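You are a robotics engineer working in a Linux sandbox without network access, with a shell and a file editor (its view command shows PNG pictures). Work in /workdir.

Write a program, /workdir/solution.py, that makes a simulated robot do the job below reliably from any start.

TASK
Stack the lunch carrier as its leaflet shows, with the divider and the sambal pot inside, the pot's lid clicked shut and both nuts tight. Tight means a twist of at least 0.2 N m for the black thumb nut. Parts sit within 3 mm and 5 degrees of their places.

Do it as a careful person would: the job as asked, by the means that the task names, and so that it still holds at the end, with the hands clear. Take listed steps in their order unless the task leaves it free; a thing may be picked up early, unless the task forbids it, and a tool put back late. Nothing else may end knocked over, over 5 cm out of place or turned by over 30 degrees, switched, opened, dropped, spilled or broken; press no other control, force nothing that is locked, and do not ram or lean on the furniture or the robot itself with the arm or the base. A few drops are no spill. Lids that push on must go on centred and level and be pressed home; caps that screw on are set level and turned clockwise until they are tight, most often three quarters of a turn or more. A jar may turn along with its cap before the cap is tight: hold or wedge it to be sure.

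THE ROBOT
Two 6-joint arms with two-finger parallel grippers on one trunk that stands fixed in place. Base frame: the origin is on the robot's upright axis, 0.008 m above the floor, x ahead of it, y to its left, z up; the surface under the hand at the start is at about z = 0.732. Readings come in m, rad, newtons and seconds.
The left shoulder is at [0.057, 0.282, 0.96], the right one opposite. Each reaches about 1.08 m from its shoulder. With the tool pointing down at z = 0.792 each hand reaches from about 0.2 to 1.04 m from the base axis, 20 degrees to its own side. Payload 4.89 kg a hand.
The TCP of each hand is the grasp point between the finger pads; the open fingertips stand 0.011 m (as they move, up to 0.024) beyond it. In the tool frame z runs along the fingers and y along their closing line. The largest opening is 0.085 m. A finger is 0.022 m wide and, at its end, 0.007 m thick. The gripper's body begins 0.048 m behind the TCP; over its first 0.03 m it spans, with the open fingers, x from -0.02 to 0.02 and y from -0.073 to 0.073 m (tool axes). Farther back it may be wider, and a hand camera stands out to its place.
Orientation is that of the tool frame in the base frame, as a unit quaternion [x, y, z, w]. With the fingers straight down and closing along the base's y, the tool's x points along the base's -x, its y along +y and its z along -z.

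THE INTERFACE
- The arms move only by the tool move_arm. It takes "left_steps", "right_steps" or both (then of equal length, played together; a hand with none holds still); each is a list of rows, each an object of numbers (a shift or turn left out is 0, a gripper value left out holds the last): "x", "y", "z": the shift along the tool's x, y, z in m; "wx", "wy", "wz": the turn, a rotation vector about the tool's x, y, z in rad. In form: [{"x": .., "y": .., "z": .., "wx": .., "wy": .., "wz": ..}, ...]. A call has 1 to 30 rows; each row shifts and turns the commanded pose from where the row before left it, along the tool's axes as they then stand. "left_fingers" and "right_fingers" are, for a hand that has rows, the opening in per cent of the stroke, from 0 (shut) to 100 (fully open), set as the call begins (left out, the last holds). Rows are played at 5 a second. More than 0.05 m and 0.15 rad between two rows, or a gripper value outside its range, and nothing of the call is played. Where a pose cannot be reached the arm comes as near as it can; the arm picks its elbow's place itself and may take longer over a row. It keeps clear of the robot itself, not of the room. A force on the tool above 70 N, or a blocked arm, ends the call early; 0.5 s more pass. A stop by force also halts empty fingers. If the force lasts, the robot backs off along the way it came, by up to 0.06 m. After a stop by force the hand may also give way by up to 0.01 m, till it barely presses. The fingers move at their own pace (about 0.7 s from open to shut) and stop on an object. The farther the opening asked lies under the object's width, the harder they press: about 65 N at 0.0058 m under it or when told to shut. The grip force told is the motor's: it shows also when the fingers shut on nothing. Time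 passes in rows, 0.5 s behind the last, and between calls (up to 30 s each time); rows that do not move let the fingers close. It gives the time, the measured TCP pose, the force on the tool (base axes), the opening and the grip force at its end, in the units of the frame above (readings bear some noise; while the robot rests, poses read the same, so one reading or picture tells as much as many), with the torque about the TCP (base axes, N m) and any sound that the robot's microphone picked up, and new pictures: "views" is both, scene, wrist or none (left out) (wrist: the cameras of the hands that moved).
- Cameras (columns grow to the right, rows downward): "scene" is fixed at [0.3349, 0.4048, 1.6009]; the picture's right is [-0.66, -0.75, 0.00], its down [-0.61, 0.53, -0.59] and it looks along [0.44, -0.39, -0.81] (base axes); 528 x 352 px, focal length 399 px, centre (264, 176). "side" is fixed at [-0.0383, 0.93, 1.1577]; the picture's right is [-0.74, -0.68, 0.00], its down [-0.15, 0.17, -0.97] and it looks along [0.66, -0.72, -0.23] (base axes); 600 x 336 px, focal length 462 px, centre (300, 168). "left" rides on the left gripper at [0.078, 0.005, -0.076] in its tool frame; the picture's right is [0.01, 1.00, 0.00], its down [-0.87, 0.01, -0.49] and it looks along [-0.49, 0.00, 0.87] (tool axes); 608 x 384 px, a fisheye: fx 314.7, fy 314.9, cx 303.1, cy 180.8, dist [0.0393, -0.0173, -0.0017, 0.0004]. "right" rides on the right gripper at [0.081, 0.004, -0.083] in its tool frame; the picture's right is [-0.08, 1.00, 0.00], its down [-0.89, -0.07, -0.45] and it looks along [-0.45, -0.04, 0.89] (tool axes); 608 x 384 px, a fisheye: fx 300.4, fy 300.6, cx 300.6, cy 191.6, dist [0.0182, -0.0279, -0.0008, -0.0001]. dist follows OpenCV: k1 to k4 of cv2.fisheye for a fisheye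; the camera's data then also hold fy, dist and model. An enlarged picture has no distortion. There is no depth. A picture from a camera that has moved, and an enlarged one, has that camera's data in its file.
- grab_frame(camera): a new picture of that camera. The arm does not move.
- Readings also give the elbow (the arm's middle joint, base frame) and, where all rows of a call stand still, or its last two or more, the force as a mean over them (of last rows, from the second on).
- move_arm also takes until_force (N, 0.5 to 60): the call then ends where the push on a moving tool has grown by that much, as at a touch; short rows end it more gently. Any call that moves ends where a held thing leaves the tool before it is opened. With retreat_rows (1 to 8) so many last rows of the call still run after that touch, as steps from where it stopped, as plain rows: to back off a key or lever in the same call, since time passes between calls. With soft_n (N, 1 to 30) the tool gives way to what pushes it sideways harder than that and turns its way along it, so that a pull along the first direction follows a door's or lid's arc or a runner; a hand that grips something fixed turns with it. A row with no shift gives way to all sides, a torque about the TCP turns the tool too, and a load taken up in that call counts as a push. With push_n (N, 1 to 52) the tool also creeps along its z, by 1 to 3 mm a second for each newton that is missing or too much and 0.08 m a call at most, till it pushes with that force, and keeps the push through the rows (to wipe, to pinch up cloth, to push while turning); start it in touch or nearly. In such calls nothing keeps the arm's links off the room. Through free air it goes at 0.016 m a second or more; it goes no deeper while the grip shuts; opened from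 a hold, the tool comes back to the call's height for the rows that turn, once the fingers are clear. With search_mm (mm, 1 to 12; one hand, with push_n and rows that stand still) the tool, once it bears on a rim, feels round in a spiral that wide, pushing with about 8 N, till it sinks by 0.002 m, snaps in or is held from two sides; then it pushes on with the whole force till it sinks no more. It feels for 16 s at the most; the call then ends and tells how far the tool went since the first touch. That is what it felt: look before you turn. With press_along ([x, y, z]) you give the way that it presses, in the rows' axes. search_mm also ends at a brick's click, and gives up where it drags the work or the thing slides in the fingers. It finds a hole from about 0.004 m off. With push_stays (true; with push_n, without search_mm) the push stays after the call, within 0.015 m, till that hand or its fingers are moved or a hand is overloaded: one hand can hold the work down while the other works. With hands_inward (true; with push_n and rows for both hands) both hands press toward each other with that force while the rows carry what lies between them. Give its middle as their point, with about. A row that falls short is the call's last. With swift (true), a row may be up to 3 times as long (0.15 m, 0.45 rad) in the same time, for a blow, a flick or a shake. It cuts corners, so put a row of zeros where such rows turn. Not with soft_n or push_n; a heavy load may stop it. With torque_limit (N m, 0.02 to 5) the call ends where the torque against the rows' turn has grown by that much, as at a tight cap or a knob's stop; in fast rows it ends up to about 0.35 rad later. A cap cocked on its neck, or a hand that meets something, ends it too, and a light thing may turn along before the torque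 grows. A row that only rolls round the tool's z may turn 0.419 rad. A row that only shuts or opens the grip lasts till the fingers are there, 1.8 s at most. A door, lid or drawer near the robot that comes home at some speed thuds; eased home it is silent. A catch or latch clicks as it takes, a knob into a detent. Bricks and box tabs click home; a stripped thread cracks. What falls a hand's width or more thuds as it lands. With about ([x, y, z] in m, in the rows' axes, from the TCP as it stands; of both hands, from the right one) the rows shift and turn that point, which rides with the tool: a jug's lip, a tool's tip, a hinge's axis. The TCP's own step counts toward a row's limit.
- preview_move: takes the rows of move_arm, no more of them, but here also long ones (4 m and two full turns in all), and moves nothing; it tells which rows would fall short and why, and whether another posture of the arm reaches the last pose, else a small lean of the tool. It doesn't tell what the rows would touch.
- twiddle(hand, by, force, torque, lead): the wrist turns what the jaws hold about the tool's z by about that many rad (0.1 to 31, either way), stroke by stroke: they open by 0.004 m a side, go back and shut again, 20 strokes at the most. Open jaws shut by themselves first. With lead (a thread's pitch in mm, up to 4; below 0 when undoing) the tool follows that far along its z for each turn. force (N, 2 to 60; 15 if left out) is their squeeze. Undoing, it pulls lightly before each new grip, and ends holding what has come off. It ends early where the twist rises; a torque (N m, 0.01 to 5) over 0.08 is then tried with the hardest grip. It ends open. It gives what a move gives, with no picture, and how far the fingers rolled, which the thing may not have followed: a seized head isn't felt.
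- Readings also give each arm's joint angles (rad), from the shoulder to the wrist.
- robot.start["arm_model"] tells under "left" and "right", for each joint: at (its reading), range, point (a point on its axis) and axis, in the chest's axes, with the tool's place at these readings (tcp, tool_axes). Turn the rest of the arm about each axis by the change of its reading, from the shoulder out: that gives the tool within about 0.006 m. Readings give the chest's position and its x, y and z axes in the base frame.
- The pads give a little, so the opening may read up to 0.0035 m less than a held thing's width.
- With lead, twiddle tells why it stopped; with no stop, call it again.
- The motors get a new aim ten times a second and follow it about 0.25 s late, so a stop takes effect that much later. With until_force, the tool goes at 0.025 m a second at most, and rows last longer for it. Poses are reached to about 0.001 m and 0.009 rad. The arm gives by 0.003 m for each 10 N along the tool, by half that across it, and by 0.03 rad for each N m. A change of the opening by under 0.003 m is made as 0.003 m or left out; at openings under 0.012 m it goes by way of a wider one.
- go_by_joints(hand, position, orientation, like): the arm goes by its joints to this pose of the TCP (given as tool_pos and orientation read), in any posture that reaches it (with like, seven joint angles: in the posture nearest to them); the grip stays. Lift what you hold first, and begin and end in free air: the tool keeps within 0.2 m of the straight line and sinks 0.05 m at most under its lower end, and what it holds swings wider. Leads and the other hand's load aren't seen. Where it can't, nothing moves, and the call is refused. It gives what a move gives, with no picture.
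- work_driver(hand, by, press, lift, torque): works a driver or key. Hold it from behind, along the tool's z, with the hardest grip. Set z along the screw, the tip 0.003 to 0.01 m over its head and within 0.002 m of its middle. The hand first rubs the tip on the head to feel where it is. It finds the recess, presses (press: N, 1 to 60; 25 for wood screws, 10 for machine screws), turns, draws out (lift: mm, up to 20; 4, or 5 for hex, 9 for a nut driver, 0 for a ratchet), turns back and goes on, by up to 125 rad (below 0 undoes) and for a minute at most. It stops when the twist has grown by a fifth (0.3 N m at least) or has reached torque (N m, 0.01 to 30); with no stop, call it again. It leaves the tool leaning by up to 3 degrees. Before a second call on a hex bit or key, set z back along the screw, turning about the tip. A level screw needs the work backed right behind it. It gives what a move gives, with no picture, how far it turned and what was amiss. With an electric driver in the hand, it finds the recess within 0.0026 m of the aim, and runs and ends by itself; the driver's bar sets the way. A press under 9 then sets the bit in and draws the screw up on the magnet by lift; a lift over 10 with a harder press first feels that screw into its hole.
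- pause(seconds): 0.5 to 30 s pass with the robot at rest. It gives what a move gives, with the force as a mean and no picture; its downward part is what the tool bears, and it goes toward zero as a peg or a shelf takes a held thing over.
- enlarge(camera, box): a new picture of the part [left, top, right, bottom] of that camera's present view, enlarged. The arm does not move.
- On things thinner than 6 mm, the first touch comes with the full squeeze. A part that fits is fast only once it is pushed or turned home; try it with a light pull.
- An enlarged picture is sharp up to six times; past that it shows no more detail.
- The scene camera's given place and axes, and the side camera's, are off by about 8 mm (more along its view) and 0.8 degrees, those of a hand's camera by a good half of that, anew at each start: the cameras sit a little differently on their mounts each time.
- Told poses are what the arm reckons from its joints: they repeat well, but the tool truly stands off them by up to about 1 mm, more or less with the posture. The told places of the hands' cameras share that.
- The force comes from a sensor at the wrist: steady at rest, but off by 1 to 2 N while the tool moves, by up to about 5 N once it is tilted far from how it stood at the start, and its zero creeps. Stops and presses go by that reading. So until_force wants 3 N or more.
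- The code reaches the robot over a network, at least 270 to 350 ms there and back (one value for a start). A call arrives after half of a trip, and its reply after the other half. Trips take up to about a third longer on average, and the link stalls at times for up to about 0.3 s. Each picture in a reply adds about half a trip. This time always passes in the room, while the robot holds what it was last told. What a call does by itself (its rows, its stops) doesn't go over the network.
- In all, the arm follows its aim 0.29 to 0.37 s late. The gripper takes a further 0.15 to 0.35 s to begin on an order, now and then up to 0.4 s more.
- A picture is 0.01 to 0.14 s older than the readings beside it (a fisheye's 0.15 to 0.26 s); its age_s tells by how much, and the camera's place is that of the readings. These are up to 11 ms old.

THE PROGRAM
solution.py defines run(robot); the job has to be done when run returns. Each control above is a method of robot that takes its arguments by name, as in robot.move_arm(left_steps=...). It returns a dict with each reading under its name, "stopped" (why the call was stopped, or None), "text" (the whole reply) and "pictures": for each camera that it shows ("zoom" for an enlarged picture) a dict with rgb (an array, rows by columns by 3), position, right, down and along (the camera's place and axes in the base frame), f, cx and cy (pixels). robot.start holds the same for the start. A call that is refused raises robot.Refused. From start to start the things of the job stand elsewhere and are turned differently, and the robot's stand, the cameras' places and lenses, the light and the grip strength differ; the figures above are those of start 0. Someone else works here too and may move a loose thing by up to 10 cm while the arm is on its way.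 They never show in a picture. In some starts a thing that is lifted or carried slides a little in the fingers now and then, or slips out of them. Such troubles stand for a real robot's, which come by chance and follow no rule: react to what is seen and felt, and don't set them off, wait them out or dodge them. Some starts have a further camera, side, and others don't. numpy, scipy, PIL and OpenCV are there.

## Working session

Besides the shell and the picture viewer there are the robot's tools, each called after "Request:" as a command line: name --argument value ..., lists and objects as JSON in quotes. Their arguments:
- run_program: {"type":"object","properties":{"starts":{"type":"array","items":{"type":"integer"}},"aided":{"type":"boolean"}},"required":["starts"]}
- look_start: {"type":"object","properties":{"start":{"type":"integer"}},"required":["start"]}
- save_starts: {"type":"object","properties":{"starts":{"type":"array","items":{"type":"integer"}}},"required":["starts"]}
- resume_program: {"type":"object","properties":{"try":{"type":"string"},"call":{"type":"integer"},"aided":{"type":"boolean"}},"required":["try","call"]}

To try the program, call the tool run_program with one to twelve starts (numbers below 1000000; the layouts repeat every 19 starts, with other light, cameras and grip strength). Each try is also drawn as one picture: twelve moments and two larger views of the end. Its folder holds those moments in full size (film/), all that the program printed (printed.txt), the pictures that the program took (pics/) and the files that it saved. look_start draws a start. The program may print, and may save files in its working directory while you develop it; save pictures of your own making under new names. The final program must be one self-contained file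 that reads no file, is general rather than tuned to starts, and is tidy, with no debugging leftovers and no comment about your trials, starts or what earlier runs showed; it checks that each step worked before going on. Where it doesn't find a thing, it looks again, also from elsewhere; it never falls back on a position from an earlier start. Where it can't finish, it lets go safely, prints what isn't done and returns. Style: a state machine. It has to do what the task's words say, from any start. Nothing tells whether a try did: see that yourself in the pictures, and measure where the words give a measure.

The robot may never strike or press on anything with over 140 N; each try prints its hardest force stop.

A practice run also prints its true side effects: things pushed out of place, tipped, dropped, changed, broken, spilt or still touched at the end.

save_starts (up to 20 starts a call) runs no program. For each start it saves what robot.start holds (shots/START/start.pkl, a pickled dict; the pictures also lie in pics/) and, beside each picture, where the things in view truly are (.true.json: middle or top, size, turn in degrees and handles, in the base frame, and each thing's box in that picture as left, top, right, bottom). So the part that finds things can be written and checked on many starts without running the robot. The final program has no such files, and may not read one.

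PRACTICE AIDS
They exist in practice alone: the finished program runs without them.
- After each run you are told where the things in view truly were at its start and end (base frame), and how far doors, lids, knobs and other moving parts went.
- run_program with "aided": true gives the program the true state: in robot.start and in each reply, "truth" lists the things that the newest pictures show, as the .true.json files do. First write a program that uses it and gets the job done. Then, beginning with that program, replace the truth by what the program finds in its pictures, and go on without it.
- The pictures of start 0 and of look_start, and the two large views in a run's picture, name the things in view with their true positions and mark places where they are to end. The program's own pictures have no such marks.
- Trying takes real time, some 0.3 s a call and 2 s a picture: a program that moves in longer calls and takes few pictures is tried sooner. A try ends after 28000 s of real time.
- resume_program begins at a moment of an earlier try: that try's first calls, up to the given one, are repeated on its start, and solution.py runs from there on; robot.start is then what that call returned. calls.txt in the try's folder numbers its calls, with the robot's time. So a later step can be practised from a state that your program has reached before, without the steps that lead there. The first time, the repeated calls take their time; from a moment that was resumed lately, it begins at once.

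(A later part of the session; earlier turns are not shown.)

```bash
cd /workdir && . dev/env; ls; ls runs | tail -15; wc src/*.py
```

```text
dev
keep
pics
runs
shots
solution.py
src
start0
026_start148
026_start149
026_start150
027_start147
027_start151
027_start152
027_start153
027_start154
027_start155
027_start156
027_start157
027_start158
027_start159
027_start160
027_start161
   184    772   6657 src/10_geom.py
   258   1552  12223 src/20_solids.py
    52    331   2232 src/22_hand_shape.py
    88    549   4613 src/25_calib.py
   225   1922  12670 src/30_parts.py
   206   1625  12021 src/35_find.py
   196   1025   9011 src/40_hand.py
   268   1960  14302 src/45_plan.py
    99    692   5691 src/48_scene.py
   711   3984  36485 src/50_job.py
  2287  14412 115905 total
```

```bash
cd /workdir; cat runs/027_start152/printed.txt; ls runs/027_start152 runs/027_start152/film; ls runs/027_start152/pics | tail -80; echo; cat runs/027_start157/printed.txt
```

```text
align: the green lid has slid in the fingers
carry: the right arm was stopped in row 6 (right hand): the held thing left the tool; the commanded pose is now the measured one
pick: there is no room to take the handle
pick: there is no room to take the handle
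pick: there is no room to take the handle
find_part: the handle isn't where it was seen
find_part: the handle isn't where it was seen
find_part: the handle isn't where it was seen
find_part: the handle isn't where it was seen
find_part: the handle isn't where it was seen
find_part: the handle isn't where it was seen
find_part: the handle isn't where it was seen
find_part: the handle isn't where it was seen
find_part: the handle isn't where it was seen
not done: fit the handle, fit the thumb nut, fit the thumb nut, start the thumb nut, tighten the thumb nut, tighten the thumb nut
runs/027_start152:
calls.txt
film
film.png
pics
printed.txt
solution.py

runs/027_start152/film:
00_0s.png
01_55s.png
02_110s.png
03_184s.png
04_289s.png
05_403s.png
06_661s.png
07_900s.png
08_1119s.png
09_1381s.png
10_1630s.png
11_1980s.png
607_zoom.json
607_zoom.png
609_zoom.json
609_zoom.png
611_zoom.json
611_zoom.png
613_zoom.json
613_zoom.png
616_zoom.json
616_zoom.png
618_zoom.json
618_zoom.png
620_right.json
620_right.png
622_right.json
622_right.png
624_right.json
624_right.png
626_right.json
626_right.png
629_zoom.json
629_zoom.png
631_zoom.json
631_zoom.png
634_zoom.json
634_zoom.png
636_zoom.json
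636_zoom.png
638_zoom.json
638_zoom.png
640_zoom.json
640_zoom.png
642_zoom.json
642_zoom.png
644_zoom.json
644_zoom.png
646_zoom.json
646_zoom.png
648_zoom.json
648_zoom.png
650_zoom.json
650_zoom.png
652_zoom.json
652_zoom.png
656_zoom.json
656_zoom.png
658_zoom.json
658_zoom.png
660_right.json
660_right.png
662_right.json
662_right.png
664_right.json
664_right.png
666_right.json
666_right.png
669_zoom.json
669_zoom.png
671_zoom.json
671_zoom.png
673_zoom.json
673_zoom.png
675_zoom.json
675_zoom.png
677_zoom.json
677_zoom.png
679_zoom.json
679_zoom.png
682_zoom.json
682_zoom.png
684_zoom.json
684_zoom.png
686_zoom.json
686_zoom.png
688_zoom.json
688_zoom.png
690_zoom.json
690_zoom.png
692_zoom.json
692_zoom.png

align: the red tin has slid in the fingers
carry: the right arm was stopped in row 11 (right hand): the held thing left the tool; the commanded pose is now the measured one
find_part: the thumb nut isn't where it was seen
find_part: the thumb nut isn't where it was seen
find_part: the thumb nut isn't where it was seen
find_part: the thumb nut isn't where it was seen
find_part: the thumb nut isn't where it was seen
find_part: the thumb nut isn't where it was seen
find_part: the thumb nut isn't where it was seen
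find_part: the thumb nut isn't where it was seen
find_part: the thumb nut isn't where it was seen
find_part: the thumb nut isn't where it was seen
find_part: the thumb nut isn't where it was seen
find_part: the thumb nut isn't where it was seen
not done: fit the thumb nut, start the thumb nut, tighten the thumb nut, tighten the thumb nut
```

```bash
cd /workdir; cat src/50_job.py
```

```text
# ---------------------------------------------------------------- the job

TABLE_HEIGHTS = (0.73, 0.745)
SCALES = (0.93, 0.97, 1.01, 1.05)
STATIONS = [(0.5, 0.36), (0.76, 0.32), (0.5, 0.06), (0.68, 0.04)]
FOUND = 0.55        # the share of its edges that a thing has to show to be recognised,
CONFIRMED = 0.45    # the share that will do for a part where it is expected,
STILL_THERE = 0.3   # and for the whole stack, many of whose edges are faint
PATIENCE = 12       # setbacks in one step before the job is given up
NEAR_SEAT = 2.5     # mm over its seat from which on a nut may come down at any stroke
OVERRUN = 4.0       # mm of thread past its seat after which a nut is taken to be turning idly
RELAY = 1.5         # what it costs, in the planners' terms, to set a part down for the other hand
STRAINED = 2.0      # the cost of turning a nut past which the carrier is drawn nearer
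NUDGE = 0.08        # rad: the steps in which a nut is tightened


class State(Enum):
    CALIBRATE = auto()
    FIND_CARRIER = auto()
    READ_LEAFLET = auto()
    DRAW_NEAR = auto()
    SEARCH = auto()
    FIND_PART = auto()
    PICK = auto()
    LIFT = auto()
    DRAG = auto()
    PASS_ON = auto()
    HAND_OVER = auto()
    INSPECT = auto()
    CARRY = auto()
    ALIGN = auto()
    INSERT = auto()
    RELEASE = auto()
    PRESS = auto()
    REACH_NUT = auto()
    STEADY = auto()
    RUN_DOWN = auto()
    TIGHTEN = auto()
    LET_UP = auto()
    CHECK = auto()
    SET_DOWN = auto()
    FINISH = auto()
    GIVE_UP = auto()
    END = auto()


def widened(points, by):
    middle = points.mean(axis=0)
    return points + by * unit(points - middle)


def is_tight(twists):
    return any(np.sum(np.greater(twists, twist)) >= count for twist, count in TIGHT.items())


class Job:
    """Each state is the method of the same name; it returns the next state or raises a Setback."""

    def __init__(self, robot):
        self.robot = robot
        self.hands = {name: Hand(robot, name) for name in ("left", "right")}
        self.scene = Scene()
        self.setbacks = Counter()
        self.interrupted = State.READ_LEAFLET
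        self.sweeps = {}
        self.carrier_views = []
        self.target = self.rest = self.seat = None
        self.stroke = self.hold = None
        self.relayed = False

    @property
    def tries(self):
        """How often the present step has been set back."""
        return self.setbacks[len(self.scene.done)]

    @property
    def leniency(self):
        """By how much less of its edges a part has to show once it has been looked at again and again."""
        return min(0.02 * self.tries, 0.1)

    @property
    def step(self):
        return self.scene.to_do[0]

    @property
    def hand(self):
        return self.hands[self.step.hand]

    @property
    def part(self):
        """The part of the present step, as it is held standing or fallen over."""
        fallen = self.target is not None and tilt_of(self.target.pose) > FALLEN
        return self.step.part.looks[-1 if fallen else 0]

    def other(self, hand):
        return self.hands["left" if hand.name == "right" else "right"]

    def size(self, millimetres):
        return millimetres * MM * self.scene.carrier.scale

    def run(self, state=State.CALIBRATE):
        while state is not State.END:
            enter(self, state)  #DEV
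            try:
                state = getattr(self, state.name.lower())()
            except Setback as setback:
                state = self.recover(state, setback)
            except self.robot.Refused as refusal:
                state = self.recover(state, Setback(refusal))

    def recover(self, state, setback):
        print(f"{state.name.lower()}: {setback}")
        log("SETBACK", setback)  #DEV
        self.setbacks[len(self.scene.done)] += 1
        if state in (State.FINISH, State.GIVE_UP):
            return State.END
        lost = self.hand.load and not self.hand.grips_something
        if lost:
            self.hand.load = None
        self.stroke = None
        if self.tries > PATIENCE:
            return State.GIVE_UP
        if self.hold is not None:
            return State.LET_UP
        if setback.state is State.FIND_CARRIER:
            self.interrupted = state
        return State.SEARCH if lost else setback.state or state

    # ---- moves and looks that several states use

    def travel(self, hand, goal, **options):
        hand.move(*route(hand, goal, self.scene.cloud()), **options)

    def park(self, hand):
        home = hand_pose((0.44, SIDE_ROOM[hand.name] * hand.side, 1.05))
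        if gap(hand.pose, home)[0] > 0.02:
            self.travel(hand, home, rest=0)

    def make_room(self, hand):
        self.park(self.other(hand))

    def sweep(self, hand):
        """Pictures of this hand's side of the table; after each setback they are taken from other places."""
        self.make_room(hand)
        change = 0.07 * np.sin(2.2 * self.setbacks.total())
        views = []
        for x, y in STATIONS:
            station = hand_pose((x - abs(change) / 2, (y + change) * hand.side, 1.045), 6 * change)
            self.travel(hand, hand.kept_in(station))
            views.append(hand.look())
        return views

    def two_views(self, hand, marks, facing=hand_pose((0, 0, 0))):
        views = []
        for pose in viewpoints(hand, marks, facing, self.scene.cloud(), 0.22):
            self.travel(hand, pose)
            views += screened([hand.zoom(widened(marks, 6 * MM))], [hand.held] if hand.load else [])
        return views

    def examine(self, guess):
        """The part near a guess, or None. One that doesn't stand plainly is looked at from a second side."""
        hand, part, guesses, views = self.hand, self.step.part, [guess], []
        for yaw in (0, 1.2 * hand.side):
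            marks = widened(best_of(guesses).corners(), 0.028 if part.ears or self.tries else 8 * MM)
            views += self.two_views(hand, marks, hand_pose((0, 0, 0), yaw))
            if self.tries:
                guesses = respot(part, best_of(guesses), views, 0.02, np.arange(-3, 4) * 8 * MM)
            body = locate(part, guesses, views)
            likeness = best_of(respot(part, body, views)).match
            least = FOUND + max(part.faintest - likeness, 0) - self.leniency * (tilt_of(body.pose) < FALLEN)
            found = body.match > least and is_right_tin(part, body, views)
            note("part", body, views, likeness=likeness, found=found)  #DEV
            if body.match < 0.7 * FOUND or found and tilt_of(body.pose) < 0.33:
                break
        return body if found and not self.scene.is_taken(part, body) else None

    def measure_carrier(self, hand, facing, added=()):
        scene = self.scene
        self.carrier_views = views = self.two_views(hand, scene.stack_marks(), facing)
        stack = fit(scene.stack(added, but=self.step), views, leeway(4, 1.5, 0, 0.04), 5 * MM)
        stack = polish(stack, views, leeway(2, 1, 0, 0.02))
        note("stack", stack, views)  #DEV
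        if stack.match < STILL_THERE:
            raise Setback("the carrier isn't where it was", State.FIND_CARRIER)
        scene.carrier = scene.carrier.at(stack.pose)

    def measure_load(self, views):
        """Finds how the part lies in the fingers; tells how far that is from how it was thought to lie."""
        hand, before = self.hand, self.hand.held
        held = in_fingers(self.part, before, hand.pose, hand.opening, views)
        note("load", held, views, twist_of=inverse(hand.pose) @ held.pose @ inverse(hand.load.pose))  #DEV
        if held.match < CONFIRMED - self.leniency or not hand.grips_something:
            raise Setback(f"the {self.step.part.name} isn't in the fingers as it should be", State.SET_DOWN)
        hand.load = held.at(inverse(hand.pose) @ held.pose)
        return np.linalg.norm(held.corners() - before.corners(), axis=1).max()

    def over_seat(self, height):
        """The tool's pose that holds the part so many millimetres over its seat."""
        return shifted(self.seat, self.size(height) * Z) @ inverse(self.hand.load.pose)

    def seat_cost(self, hand):
        """What it costs this hand to seat the part, as a function of how that lies in its fingers."""
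        cloud = self.scene.stack().cloud()
        return lambda in_hand: best_seat(hand, self.step, self.scene.carrier, in_hand, cloud)[0]

    def choose_grip(self):
        """The tool's pose for taking the part; notes where the part is set down if it can't be used as it is."""
        hand, part, body, scene = self.hand, self.part, self.target, self.scene
        cloud, places, other = scene.cloud(but=body), scene.free_places(body), self.other(hand)
        self.rest, self.relayed = body.pose, False
        if part is self.step.part:
            cost, grip = best_grip(hand, part, body, scene.table, cloud, self.seat_cost(hand))
            if cost > RELAY:
                relay = best_relay(hand, other, part, body, places, scene.table, cloud, self.seat_cost(other))
                log("relay", cost, relay[0])  #DEV
                if relay[0] + RELAY < cost:
                    (cost, grip, self.rest), self.relayed = relay, True
        elif part is DIVIDER.fallen:
            cost, grip = best_grip(hand, part, body, scene.table, cloud)
        else:
            cost, grip, self.rest = best_righting(hand, part, body, places, scene.table, cloud)
        log("grip", cost, None if grip is None else np.r_[hand_yaw(grip), np.arctan2(-grip[2, 0], -grip[2, 2]), self.rest[:3, 3], tilt_of(self.rest)])  #DEV
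        if cost == np.inf:
            raise Setback(f"there is no room to take the {part.name}", State.DRAG if self.tries else State.SEARCH)
        return grip

    def choose_seat(self):
        scene, step = self.scene, self.step
        _, yaw = best_seat(self.hand, step, scene.carrier, self.hand.load.pose, scene.stack().cloud())
        log("seat", _, yaw)  #DEV
        self.seat = upright(scene.carrier.point(step.seat), yaw_of(scene.carrier.pose) + yaw)

    def look_at_seat(self, proud):
        """Measures the carrier and the part set on it, which may stand so far (mm) over its seat.

        After a setback it looks from another side."""
        hand, step, scene = self.hand, self.step, self.scene
        diagonal = wrap(yaw_of(scene.carrier.pose) + np.pi / 4, np.pi / 2)
        facing = hand_pose((0, 0, 0), diagonal - np.copysign(np.pi / 2, diagonal) * (self.tries % 2))
        self.make_room(hand)
        self.measure_carrier(hand, facing, [] if proud else step.solids)
        views = screened(self.carrier_views, [scene.stack(but=step)])
        self.seat = upright(scene.carrier.point(step.seat), yaw_of(scene.carrier.pose))
        rough, fine = leeway(3, 3, 0.05, 0.05), leeway(2, 2, 0.03, 0.02)
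        if step.part is DIVIDER:    # its ends are hidden in the slots
            rough[1] = fine[1] = 0
        guess = Body(step.part.solids, self.seat, scene.carrier.scale)
        starts = [guess.at(shifted(self.seat, by * MM * Z)) for by in np.arange(0, proud + 7, 3)]
        body = polish(best_of(fit(start, views, rough) for start in starts), views, fine)
        note("check", body, views, twist_of=inverse(self.seat) @ body.pose)  #DEV
        return body

    def sits(self, body, proud):
        """Whether the part is in its place, or no more than so many millimetres over it."""
        off = inverse(self.seat) @ body.pose
        angle = tilt_of(off) if self.step.part.is_round else gap(self.seat, body.pose)[1]
        doubt = self.step.part.doubt
        return (body.match > CONFIRMED and np.linalg.norm(off[:2, 3]) < 3 * MM and angle < 0.07
                and -doubt < off[2, 3] / MM < proud + doubt)

    def seated_part(self, proud):
        """The part in its place. If two looks show that it isn't, it has to be taken again."""
        for _ in range(2):
            body = self.look_at_seat(proud)
            if self.sits(body, proud):
                self.step.raised = (self.step.part is NUT) * (body.position[2] - self.seat[2, 3]) / self.size(1)
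                return body
            self.setbacks[len(self.scene.done)] += 1
        raise Setback(f"the {self.step.part.name} isn't in its place",
                      State.SEARCH if self.step.action == "fit" else State.REACH_NUT)

    def let_go(self):
        hand, part = self.hand, self.part
        hand.set_fingers(max(self.size(part.width) + SLACK * MM, 14 * MM))
        hand.load = None
        hand.move(hand.pose @ frame(-self.size(2 * part.depth + 12) * Z), stride=8 * MM, rest=0)

    def keep_steady(self):
        """Keeps up the other hand's push on the lid; it is harder after each setback."""
        hand, holder = self.hand, self.other(self.hand)
        if hand.reply["time"] > holder.reply["time"]:
            holder.read(hand.reply)
        if not holder.bear_down(20 + 2 * self.tries):
            raise Setback("the steadying hand has lost the lid")

    def swing_back(self, turned):
        """Lets go of the nut and returns to where the stroke begins."""
        hand = self.hand
        if not hand.grips_something:
            raise Setback("the nut has left the fingers")
        hand.swing(self.stroke, -turned, self.size(NUT.width) + SLACK * MM)
        if gap(hand.pose, self.stroke.start)[0] > MM:
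            hand.move(self.stroke.start)
        self.step.raised -= PITCH * turned / (2 * np.pi)

    # ---- states

    def calibrate(self):
        for hand in self.hands.values():
            if hand.name in self.sweeps:
                continue
            sweep, views, station = self.sweep(hand), [], at_height(hand.pose, 1.01)[:3, 3]
            pads, tool = View(hand.enlarged(apply(hand.pose, [(0, -0.058, -0.01), (0, 0.058, -0.01)]))), hand.pose
            for yaw in (-0.55, -1.6, 1.6, 0.55):
                hand.move(hand_pose(station, yaw))
                views.append(hand.zoom(apply(hand.pose, circle_of((-0.06, 0, 0.25), 0.17))))
            mount = calibrate(views + sweep, Level(station - 0.3, station + 0.3, 0.75, 0.7 * MM), pads, tool)
            if mount is None:
                raise Setback(f"the {hand.name} camera's place couldn't be measured")
            hand.mount, self.sweeps[hand.name] = mount, sweep
            for view in sweep:
                view.pose = view.told @ mount
        return State.FIND_CARRIER

    def find_carrier(self):
        scene, first = self.scene, self.scene.carrier is None
        hand = self.other(self.hand) if self.hand.load else self.hand
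        top, base = scene.top_storey()
        storeys = [solid.moved(step.seat) for step in scene.done if step.part.ears for solid in step.part.core]
        ears = [solid.moved(step.seat) for step in scene.done
                for solid in (step.part.core if step.part is HANDLE else step.part.ears)]
        whole = Part("carrier", GREEN_TIN.core + storeys, top.cues, RODS + ears)
        views = sum(self.sweeps.values(), []) if first and not self.setbacks else self.sweep(hand)
        tables, scales = (TABLE_HEIGHTS, SCALES) if first else ([scene.table], [scene.carrier.scale])
< truncated lines 327-432 >
...not hand.grip(self.size(part.width), part.squeezes, 3.0 if self.tries else 2.2):
            self.let_go()
            raise Setback(f"the fingers missed the {part.name}", State.FIND_PART)
        in_hand = inverse(hand.pose) @ near.pose
        hand.load, hand.heard = near.at(flat_in_pads(in_hand) if part is DIVIDER else in_hand), ""
        self.scene.guesses[self.step.part].pop(0)
        return State.LIFT

    def lift(self):
        hand, part = self.hand, self.part
        hand.move(shifted(hand.pose, (self.target.position[2] + APPROACH - hand.held.position[2]) * Z), stride=0.01)
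        self.measure_load([hand.zoom(widened(hand.held.corners(), 8 * MM))])
        if part is not self.step.part:
            raise Setback(f"the {part.name} has to be righted",
                          State.HAND_OVER if part is DIVIDER.fallen else State.SET_DOWN)
        return State.PASS_ON if self.relayed else State.INSPECT

    def drag(self):
        """Bears with shut fingers on a part that can't be taken where it lies, and draws it into the open."""
        hand, body, scene = self.hand, self.target, self.scene
        tool, way = best_drag(hand, body, scene.table, scene.cloud(but=body))
        scene.bumps = []
        log("drag", way, None if tool is None else tool[:3, 3])  #DEV
        if tool is None:
            raise Setback(f"the fingers can't get at the {self.part.name}", State.SEARCH)
        self.travel(hand, shifted(tool, 0.02 * Z), width=0)
        if hand.feel((shifted(tool, -(np.ptp(body.corners()[:, 2]) + 5 * MM) * Z), 3 * MM)) and hand.bear_down(5):
            hand.feel((shifted(hand.pose, way - 1.5 * MM * Z), 4 * MM), force=12.0)
            body.pose = shifted(body.pose, (hand.pose - tool)[:3, 3] * [0.8, 0.8, 0])
        hand.move(shifted(hand.pose, APPROACH * Z), stride=0.01, rest=0)
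        return State.FIND_PART

    def pass_on(self):
        """Sets the part down for the other hand, which gets at its seat better."""
        self.set_down()
        self.step.hand = self.other(self.hand).name
        return State.FIND_PART

    def hand_over(self):
        """A divider that lay flat has been taken by its edges; the other hand takes it by its faces and goes on."""
        giver, taker, scene = self.hand, self.other(self.hand), self.scene
        self.make_room(giver)
        offer, grip = best_meeting(giver, taker, scene.table, scene.cloud(), self.seat_cost(taker))
        if offer is None:
            raise Setback("the hands can't meet", State.SET_DOWN)
        hold = inverse(offer @ giver.load.pose) @ grip
        self.travel(giver, offer)
        self.measure_load([giver.zoom(widened(giver.held.corners(), 8 * MM))])
        grip = giver.held.pose @ hold
        log("meeting", hand_yaw(offer), hand_yaw(grip), six(hold))  #DEV
        way_in = [grip @ frame(-back * Z) for back in (0.12, APPROACH)]
        taker.move(*way_in, width=self.size(DIVIDER.width) + DIVIDER.gape * MM)
        if taker.feel((grip, 5 * MM)) or not taker.grip(self.size(DIVIDER.width), DIVIDER.squeezes):
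            taker.move(way_in[0], width=DIVIDER.gape * MM)
            giver.read(taker.reply)
            raise Setback("the other hand missed the divider", State.SET_DOWN)
        taker.load = giver.held.at(flat_in_pads(inverse(taker.pose) @ giver.held.pose))
        self.let_go()
        self.step.hand = taker.name
        self.rest = frame(foot_of(self.target), (hand_pose((0, 0, 0)) @ taker.load.pose)[:3, :3])
        self.target = self.target.at(self.rest)
        giver.move(giver.pose @ frame(-0.08 * Z), rest=0)
        self.make_room(taker)
        return State.INSPECT

    def inspect(self):
        """The divider is edge-on to the camera of the hand that holds it, so the other hand looks at its face."""
        if self.step.part is not DIVIDER:
            return State.CARRY
        hand, other = self.hand, self.other(self.hand)
        self.travel(hand, hand_pose((0.56, 0.08 * hand.side, 1.04)), rest=0)
        marks = widened(hand.held.corners(), 15 * MM)
        facing = hand_pose((0, 0, 0), hand.side * np.pi / 2, 0.7)
        sight = other.bracket[:3, 3] + 0.3 * unit([-0.35, 0, 1])
        other.move(shifted(facing, marks.mean(axis=0) - apply(facing, sight)))
        hand.read(other.reply)
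        views = screened([other.zoom(marks)], [Body(hand.blocks(hand.opening), hand.pose)])
        self.park(other)
        starts = [hand.pose @ frame(np.array([x, 0, z]) * MM) @ turn(angle * Y) @ hand.load.pose
                  for x, z, angle in product((-8, 0, 8), (0, 8), np.linspace(-0.4, 0.4, 9))]
        held = best_of(fit(hand.held.at(start), views, np.array([0, 5 * MM, 5 * MM, 0.08, 0, 0, 0]), 6 * MM)
                       for start in starts)
        note("inspect", held, views, twist_of=inverse(hand.held.pose) @ held.pose)  #DEV
        hand.load = held.at(inverse(hand.pose) @ held.pose)
        self.measure_load([hand.zoom(widened(hand.held.corners(), 8 * MM))])
        return State.CARRY

    def carry(self):
        self.make_room(self.hand)
        self.choose_seat()
        self.measure_carrier(self.hand, self.over_seat(0))
        self.choose_seat()
        return State.ALIGN

    def align(self):
        hand, step, scene = self.hand, self.step, self.scene
        self.measure_load([hand.zoom(widened(hand.held.corners(), 8 * MM))])
        self.travel(hand, hand.drawn_in(self.over_seat(ROD_TOP + 16 - step.seat[2])), rest=0)
        hand.move(self.over_seat(step.entry + 12), stride=0.015)
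        views = [hand.zoom(widened(np.vstack([hand.held.corners(), hand.held.corners() - 0.025 * Z]), 6 * MM))]
        if self.measure_load(views) > 3 * MM:
            raise Setback(f"the {step.part.name} has slid in the fingers")
        others = [scene.on_carrier([solid for solid in scene.stack().solids if solid not in step.host])]
        views = screened(screened(views, [hand.held]) + self.carrier_views, others)
        host = polish(scene.on_carrier(step.host), views, leeway(1.5, 1, 0, 0.01))
        note("host", host, views, moved=(host.position - scene.carrier.position) / MM)  #DEV
        one = fit(host, views[:1], leeway(1.5, 0, 0, 0.003), 1.5 * MM)  #DEV
        note("host1", one, views[:1], moved=(one.position - host.position) / MM)  #DEV
        if host.match < CONFIRMED - self.leniency:
            raise Setback("the carrier isn't where it was", State.CARRY)
        yaw = yaw_of(hand.held.pose)
        if not step.part.is_round:
            yaw += wrap(yaw_of(host.pose) - yaw, np.pi)
        self.seat = upright(host.point(step.seat), yaw)
        return State.INSERT

    def insert(self):
        """Lowers the part into its place by feel; a nut that lands on the rod's tip is tried close by.

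        A part that is stopped is measured again, and every third time taken anew."""
        hand, step, aim = self.hand, self.step, self.seat
        legs = [(step.entry + 2, 2)] + [(step.entry - 6, 2), (6, 5)] * (step.entry > 20)
        legs.append((-1 if step.part is POT else -6, 2))
        around = np.vstack([circle_of(0, 0.8 * MM, 6)[[0, 2, 4, 1, 3, 5]], circle_of(0, 1.5 * MM, 10)])
        hand.move(self.over_seat(step.entry + 9), self.over_seat(step.entry + 5))
        for aside in [np.zeros(3)] + list(around) * (step.part is NUT):
            clear = at_height(hand.pose, self.over_seat(step.entry + 3.5)[2, 3])
            self.seat = shifted(aim, aside)
            hand.feel((clear, 3 * MM), *[(self.over_seat(height), stride * MM) for height, stride in legs])
            height = (hand.held.position[2] - self.seat[2, 3]) / self.size(1)
            log("inserted", height, six(inverse(aim) @ hand.held.pose))  #DEV
            if height < step.proud + step.part.doubt + 1 or not hand.grips_something:
                return State.RELEASE
        note("stopped", hand.held, [hand.zoom(widened(hand.held.corners(), 20 * MM))])  #DEV
        hand.move(self.over_seat(max(height, step.entry) + 12), stride=5 * MM)
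        raise Setback(f"the {step.part.name} was stopped {height:.0f} mm over its seat",
                      State.SET_DOWN if self.tries % 3 == 2 else State.INSPECT)

    def release(self):
        self.let_go()
        return State.PRESS if self.step.part is ORANGE_LID else State.CHECK

    def press(self):
        """Presses the middle of the pot's lid with the shut fingers, harder and harder until it clicks."""
        def clicked():
            return "snap" in hand.heard or "click" in hand.heard

        hand, yaw = self.hand, hand_yaw(self.hand.pose)
        lid = self.seated_part(self.step.proud)
        hand.set_fingers(0)
        top = hand_pose(lid.point(CAP_HEIGHT * Z) + fingertip(0) * Z, yaw)
        self.travel(hand, shifted(top, 0.02 * Z))
        free, pushes = hand.force[2], 0
        hand.feel((shifted(top, -5 * MM * Z), 2 * MM))
        while not clicked() and hand.force[2] - free < 56 and pushes < 20:
            hand.play([{"z": MM}] * 3)
            pushes += 1
        hand.play([{"z": -3 * MM}] * (pushes + 7))
        if not clicked():
            raise Setback("the pot's lid didn't click")
        return State.CHECK

    def reach_nut(self):
        """Chooses which hand turns the nut and which steadies the carrier, and sets the fingers round the nut."""
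        step, stack = self.step, self.scene.stack(but=self.step)
        _, turner, stroke, hold = best_turning(self.hands.values(), stack, step.seat)
        if turner is None:
            raise Setback("there is no room to turn the nut", State.FIND_CARRIER)
        step.hand = turner
        hand = self.hand
        hand.set_fingers(self.size(NUT.width) + SLACK * MM)
        seen = self.seated_part(step.proud).position
        error = np.r_[(seen + self.seat[:3, 3])[:2] / 2, self.seat[2, 3]] - stack.point(step.seat)
        self.stroke, self.hold = stroke.moved(error), shifted(hold, error)
        log("stroke", hand.name, stroke.angle, hand_yaw(stroke.start), stroke.lean, "hold", hand_yaw(hold), np.pi - tilt_of(hold))  #DEV
        self.travel(hand, hand.drawn_in(shifted(self.stroke.start, 0.035 * Z)), rest=0)
        hand.move(shifted(self.stroke.start, 0.025 * Z))
        if hand.feel((self.stroke.start, 3 * MM)):
            raise Setback("the fingers met something on the way to the nut")
        return State.STEADY

    def steady(self):
        """The other hand comes down on the green lid, so that the carrier can't turn along with the nut."""
        holder, over = self.other(self.hand), shifted(self.hold, 0.015 * Z)
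        holder.move(holder.kept_in(over @ frame(-0.12 * Z), wrist_of(over)), width=0, rest=0)
        holder.move(over @ frame(-0.04 * Z), over, stride=0.02)
        if not holder.feel((shifted(self.hold, -8 * MM * Z), 3 * MM)):
            raise Setback("the steadying hand didn't find the lid")
        return State.RUN_DOWN

    def run_down(self):
        """Turns the nut stroke by stroke until it resists, slowly near its seat; to start it, it stops short."""
        hand, step, stroke = self.hand, self.step, self.stroke
        starting = step.action == "start"
        while step.raised > (NEAR_SEAT if starting else -OVERRUN):
            self.keep_steady()
            free = hand.twist_about(stroke.axis)
            stopped = hand.swing(stroke, stroke.angle, 0, 0.41 if step.raised > NEAR_SEAT else 0.07, torque_limit=0.35)
            resists = stopped or hand.twist_about(stroke.axis) - free > SNUG
            log("tq", hand.twist_about(stroke.axis) - free + 9 * stopped, hand.borne, self.other(hand).borne)  #DEV
            self.swing_back(stroke.angle_of(hand.pose) if stopped else stroke.angle)
            if resists:
                return State.LET_UP if starting else State.TIGHTEN
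            if np.linalg.norm(hand.borne[:2]) > 4:
                raise Setback("the nut has drifted against the open fingers")
        if not starting:
            raise Setback("the nut turns without coming down")
        return State.LET_UP

    def tighten(self):
        """Nudges the nut on, and reads the twist that it bears at rest, until it is tight."""
        hand, stroke, twists = self.hand, self.stroke, []
        while self.step.raised > -OVERRUN:
            free, turned = hand.twist_about(stroke.axis), 0.0
            while turned + NUDGE <= stroke.angle and not is_tight(twists):
                self.keep_steady()
                if hand.swing(stroke, NUDGE, None if turned else 0):
                    raise Setback("the nut has jammed or left the fingers")
                twists.append(hand.twist_about(stroke.axis) - free)
                turned += NUDGE
                log("tq", twists[-1], hand.borne, self.other(hand).borne)  #DEV
            self.swing_back(turned)
            if is_tight(twists):
                return State.LET_UP
            if max(twists[-3:]) < SNUG / 2:
                return State.RUN_DOWN
        raise Setback("the nut doesn't get tight")

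    def let_up(self):
        hand, holder = self.hand, self.other(self.hand)
        hold, self.hold = self.hold, None
        if self.stroke is None:
            hand.set_fingers(self.size(NUT.width) + SLACK * MM)
        if gap(holder.pose, hold)[0] < 0.06:
            over = shifted(holder.pose, 0.025 * Z)
            holder.move(over, stride=8 * MM, rest=0)
            holder.move(over @ frame(-0.04 * Z), holder.kept_in(over @ frame(-0.12 * Z), wrist_of(over)), rest=0)
        hand.move(shifted(hand.pose, 0.025 * Z), stride=8 * MM, rest=0)
        return State.CHECK if self.stroke else State.REACH_NUT

    def check(self):
        step, scene = self.step, self.scene
        self.seated_part(step.proud if step.part is NUT and step.action != "tighten" else 0)
        scene.done.append(scene.to_do.pop(0))
        self.target, scene.bumps = None, []
        if not scene.to_do:
            return State.FINISH
        return State.FIND_PART if self.step.action == "fit" else State.REACH_NUT

    def set_down(self):
        """Sets the part down on the table, to take it anew."""
        hand = self.hand
        pose = self.rest @ inverse(hand.load.pose)
        self.make_room(hand)
        self.travel(hand, shifted(pose, APPROACH * Z))
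        hand.feel((shifted(pose, -4 * MM * Z), 3 * MM))
        body = hand.held
        body.match = 1.0
        self.let_go()
        self.scene.add_guesses(self.step.part, [body])
        return State.FIND_PART

    def finish(self):
        for hand in self.hands.values():
            self.park(hand)
        return State.END

    def give_up(self):
        print("not done:", ", ".join(f"{step.action} the {step.part.name}" for step in self.scene.to_do))
        if self.hold is not None:
            self.let_up()
        if self.hand.load:
            self.set_down()
        for hand in self.hands.values():
            hand.set_fingers(hand.opening + SLACK * MM)
        return State.FINISH


def run(robot):
    Job(robot).run()
```

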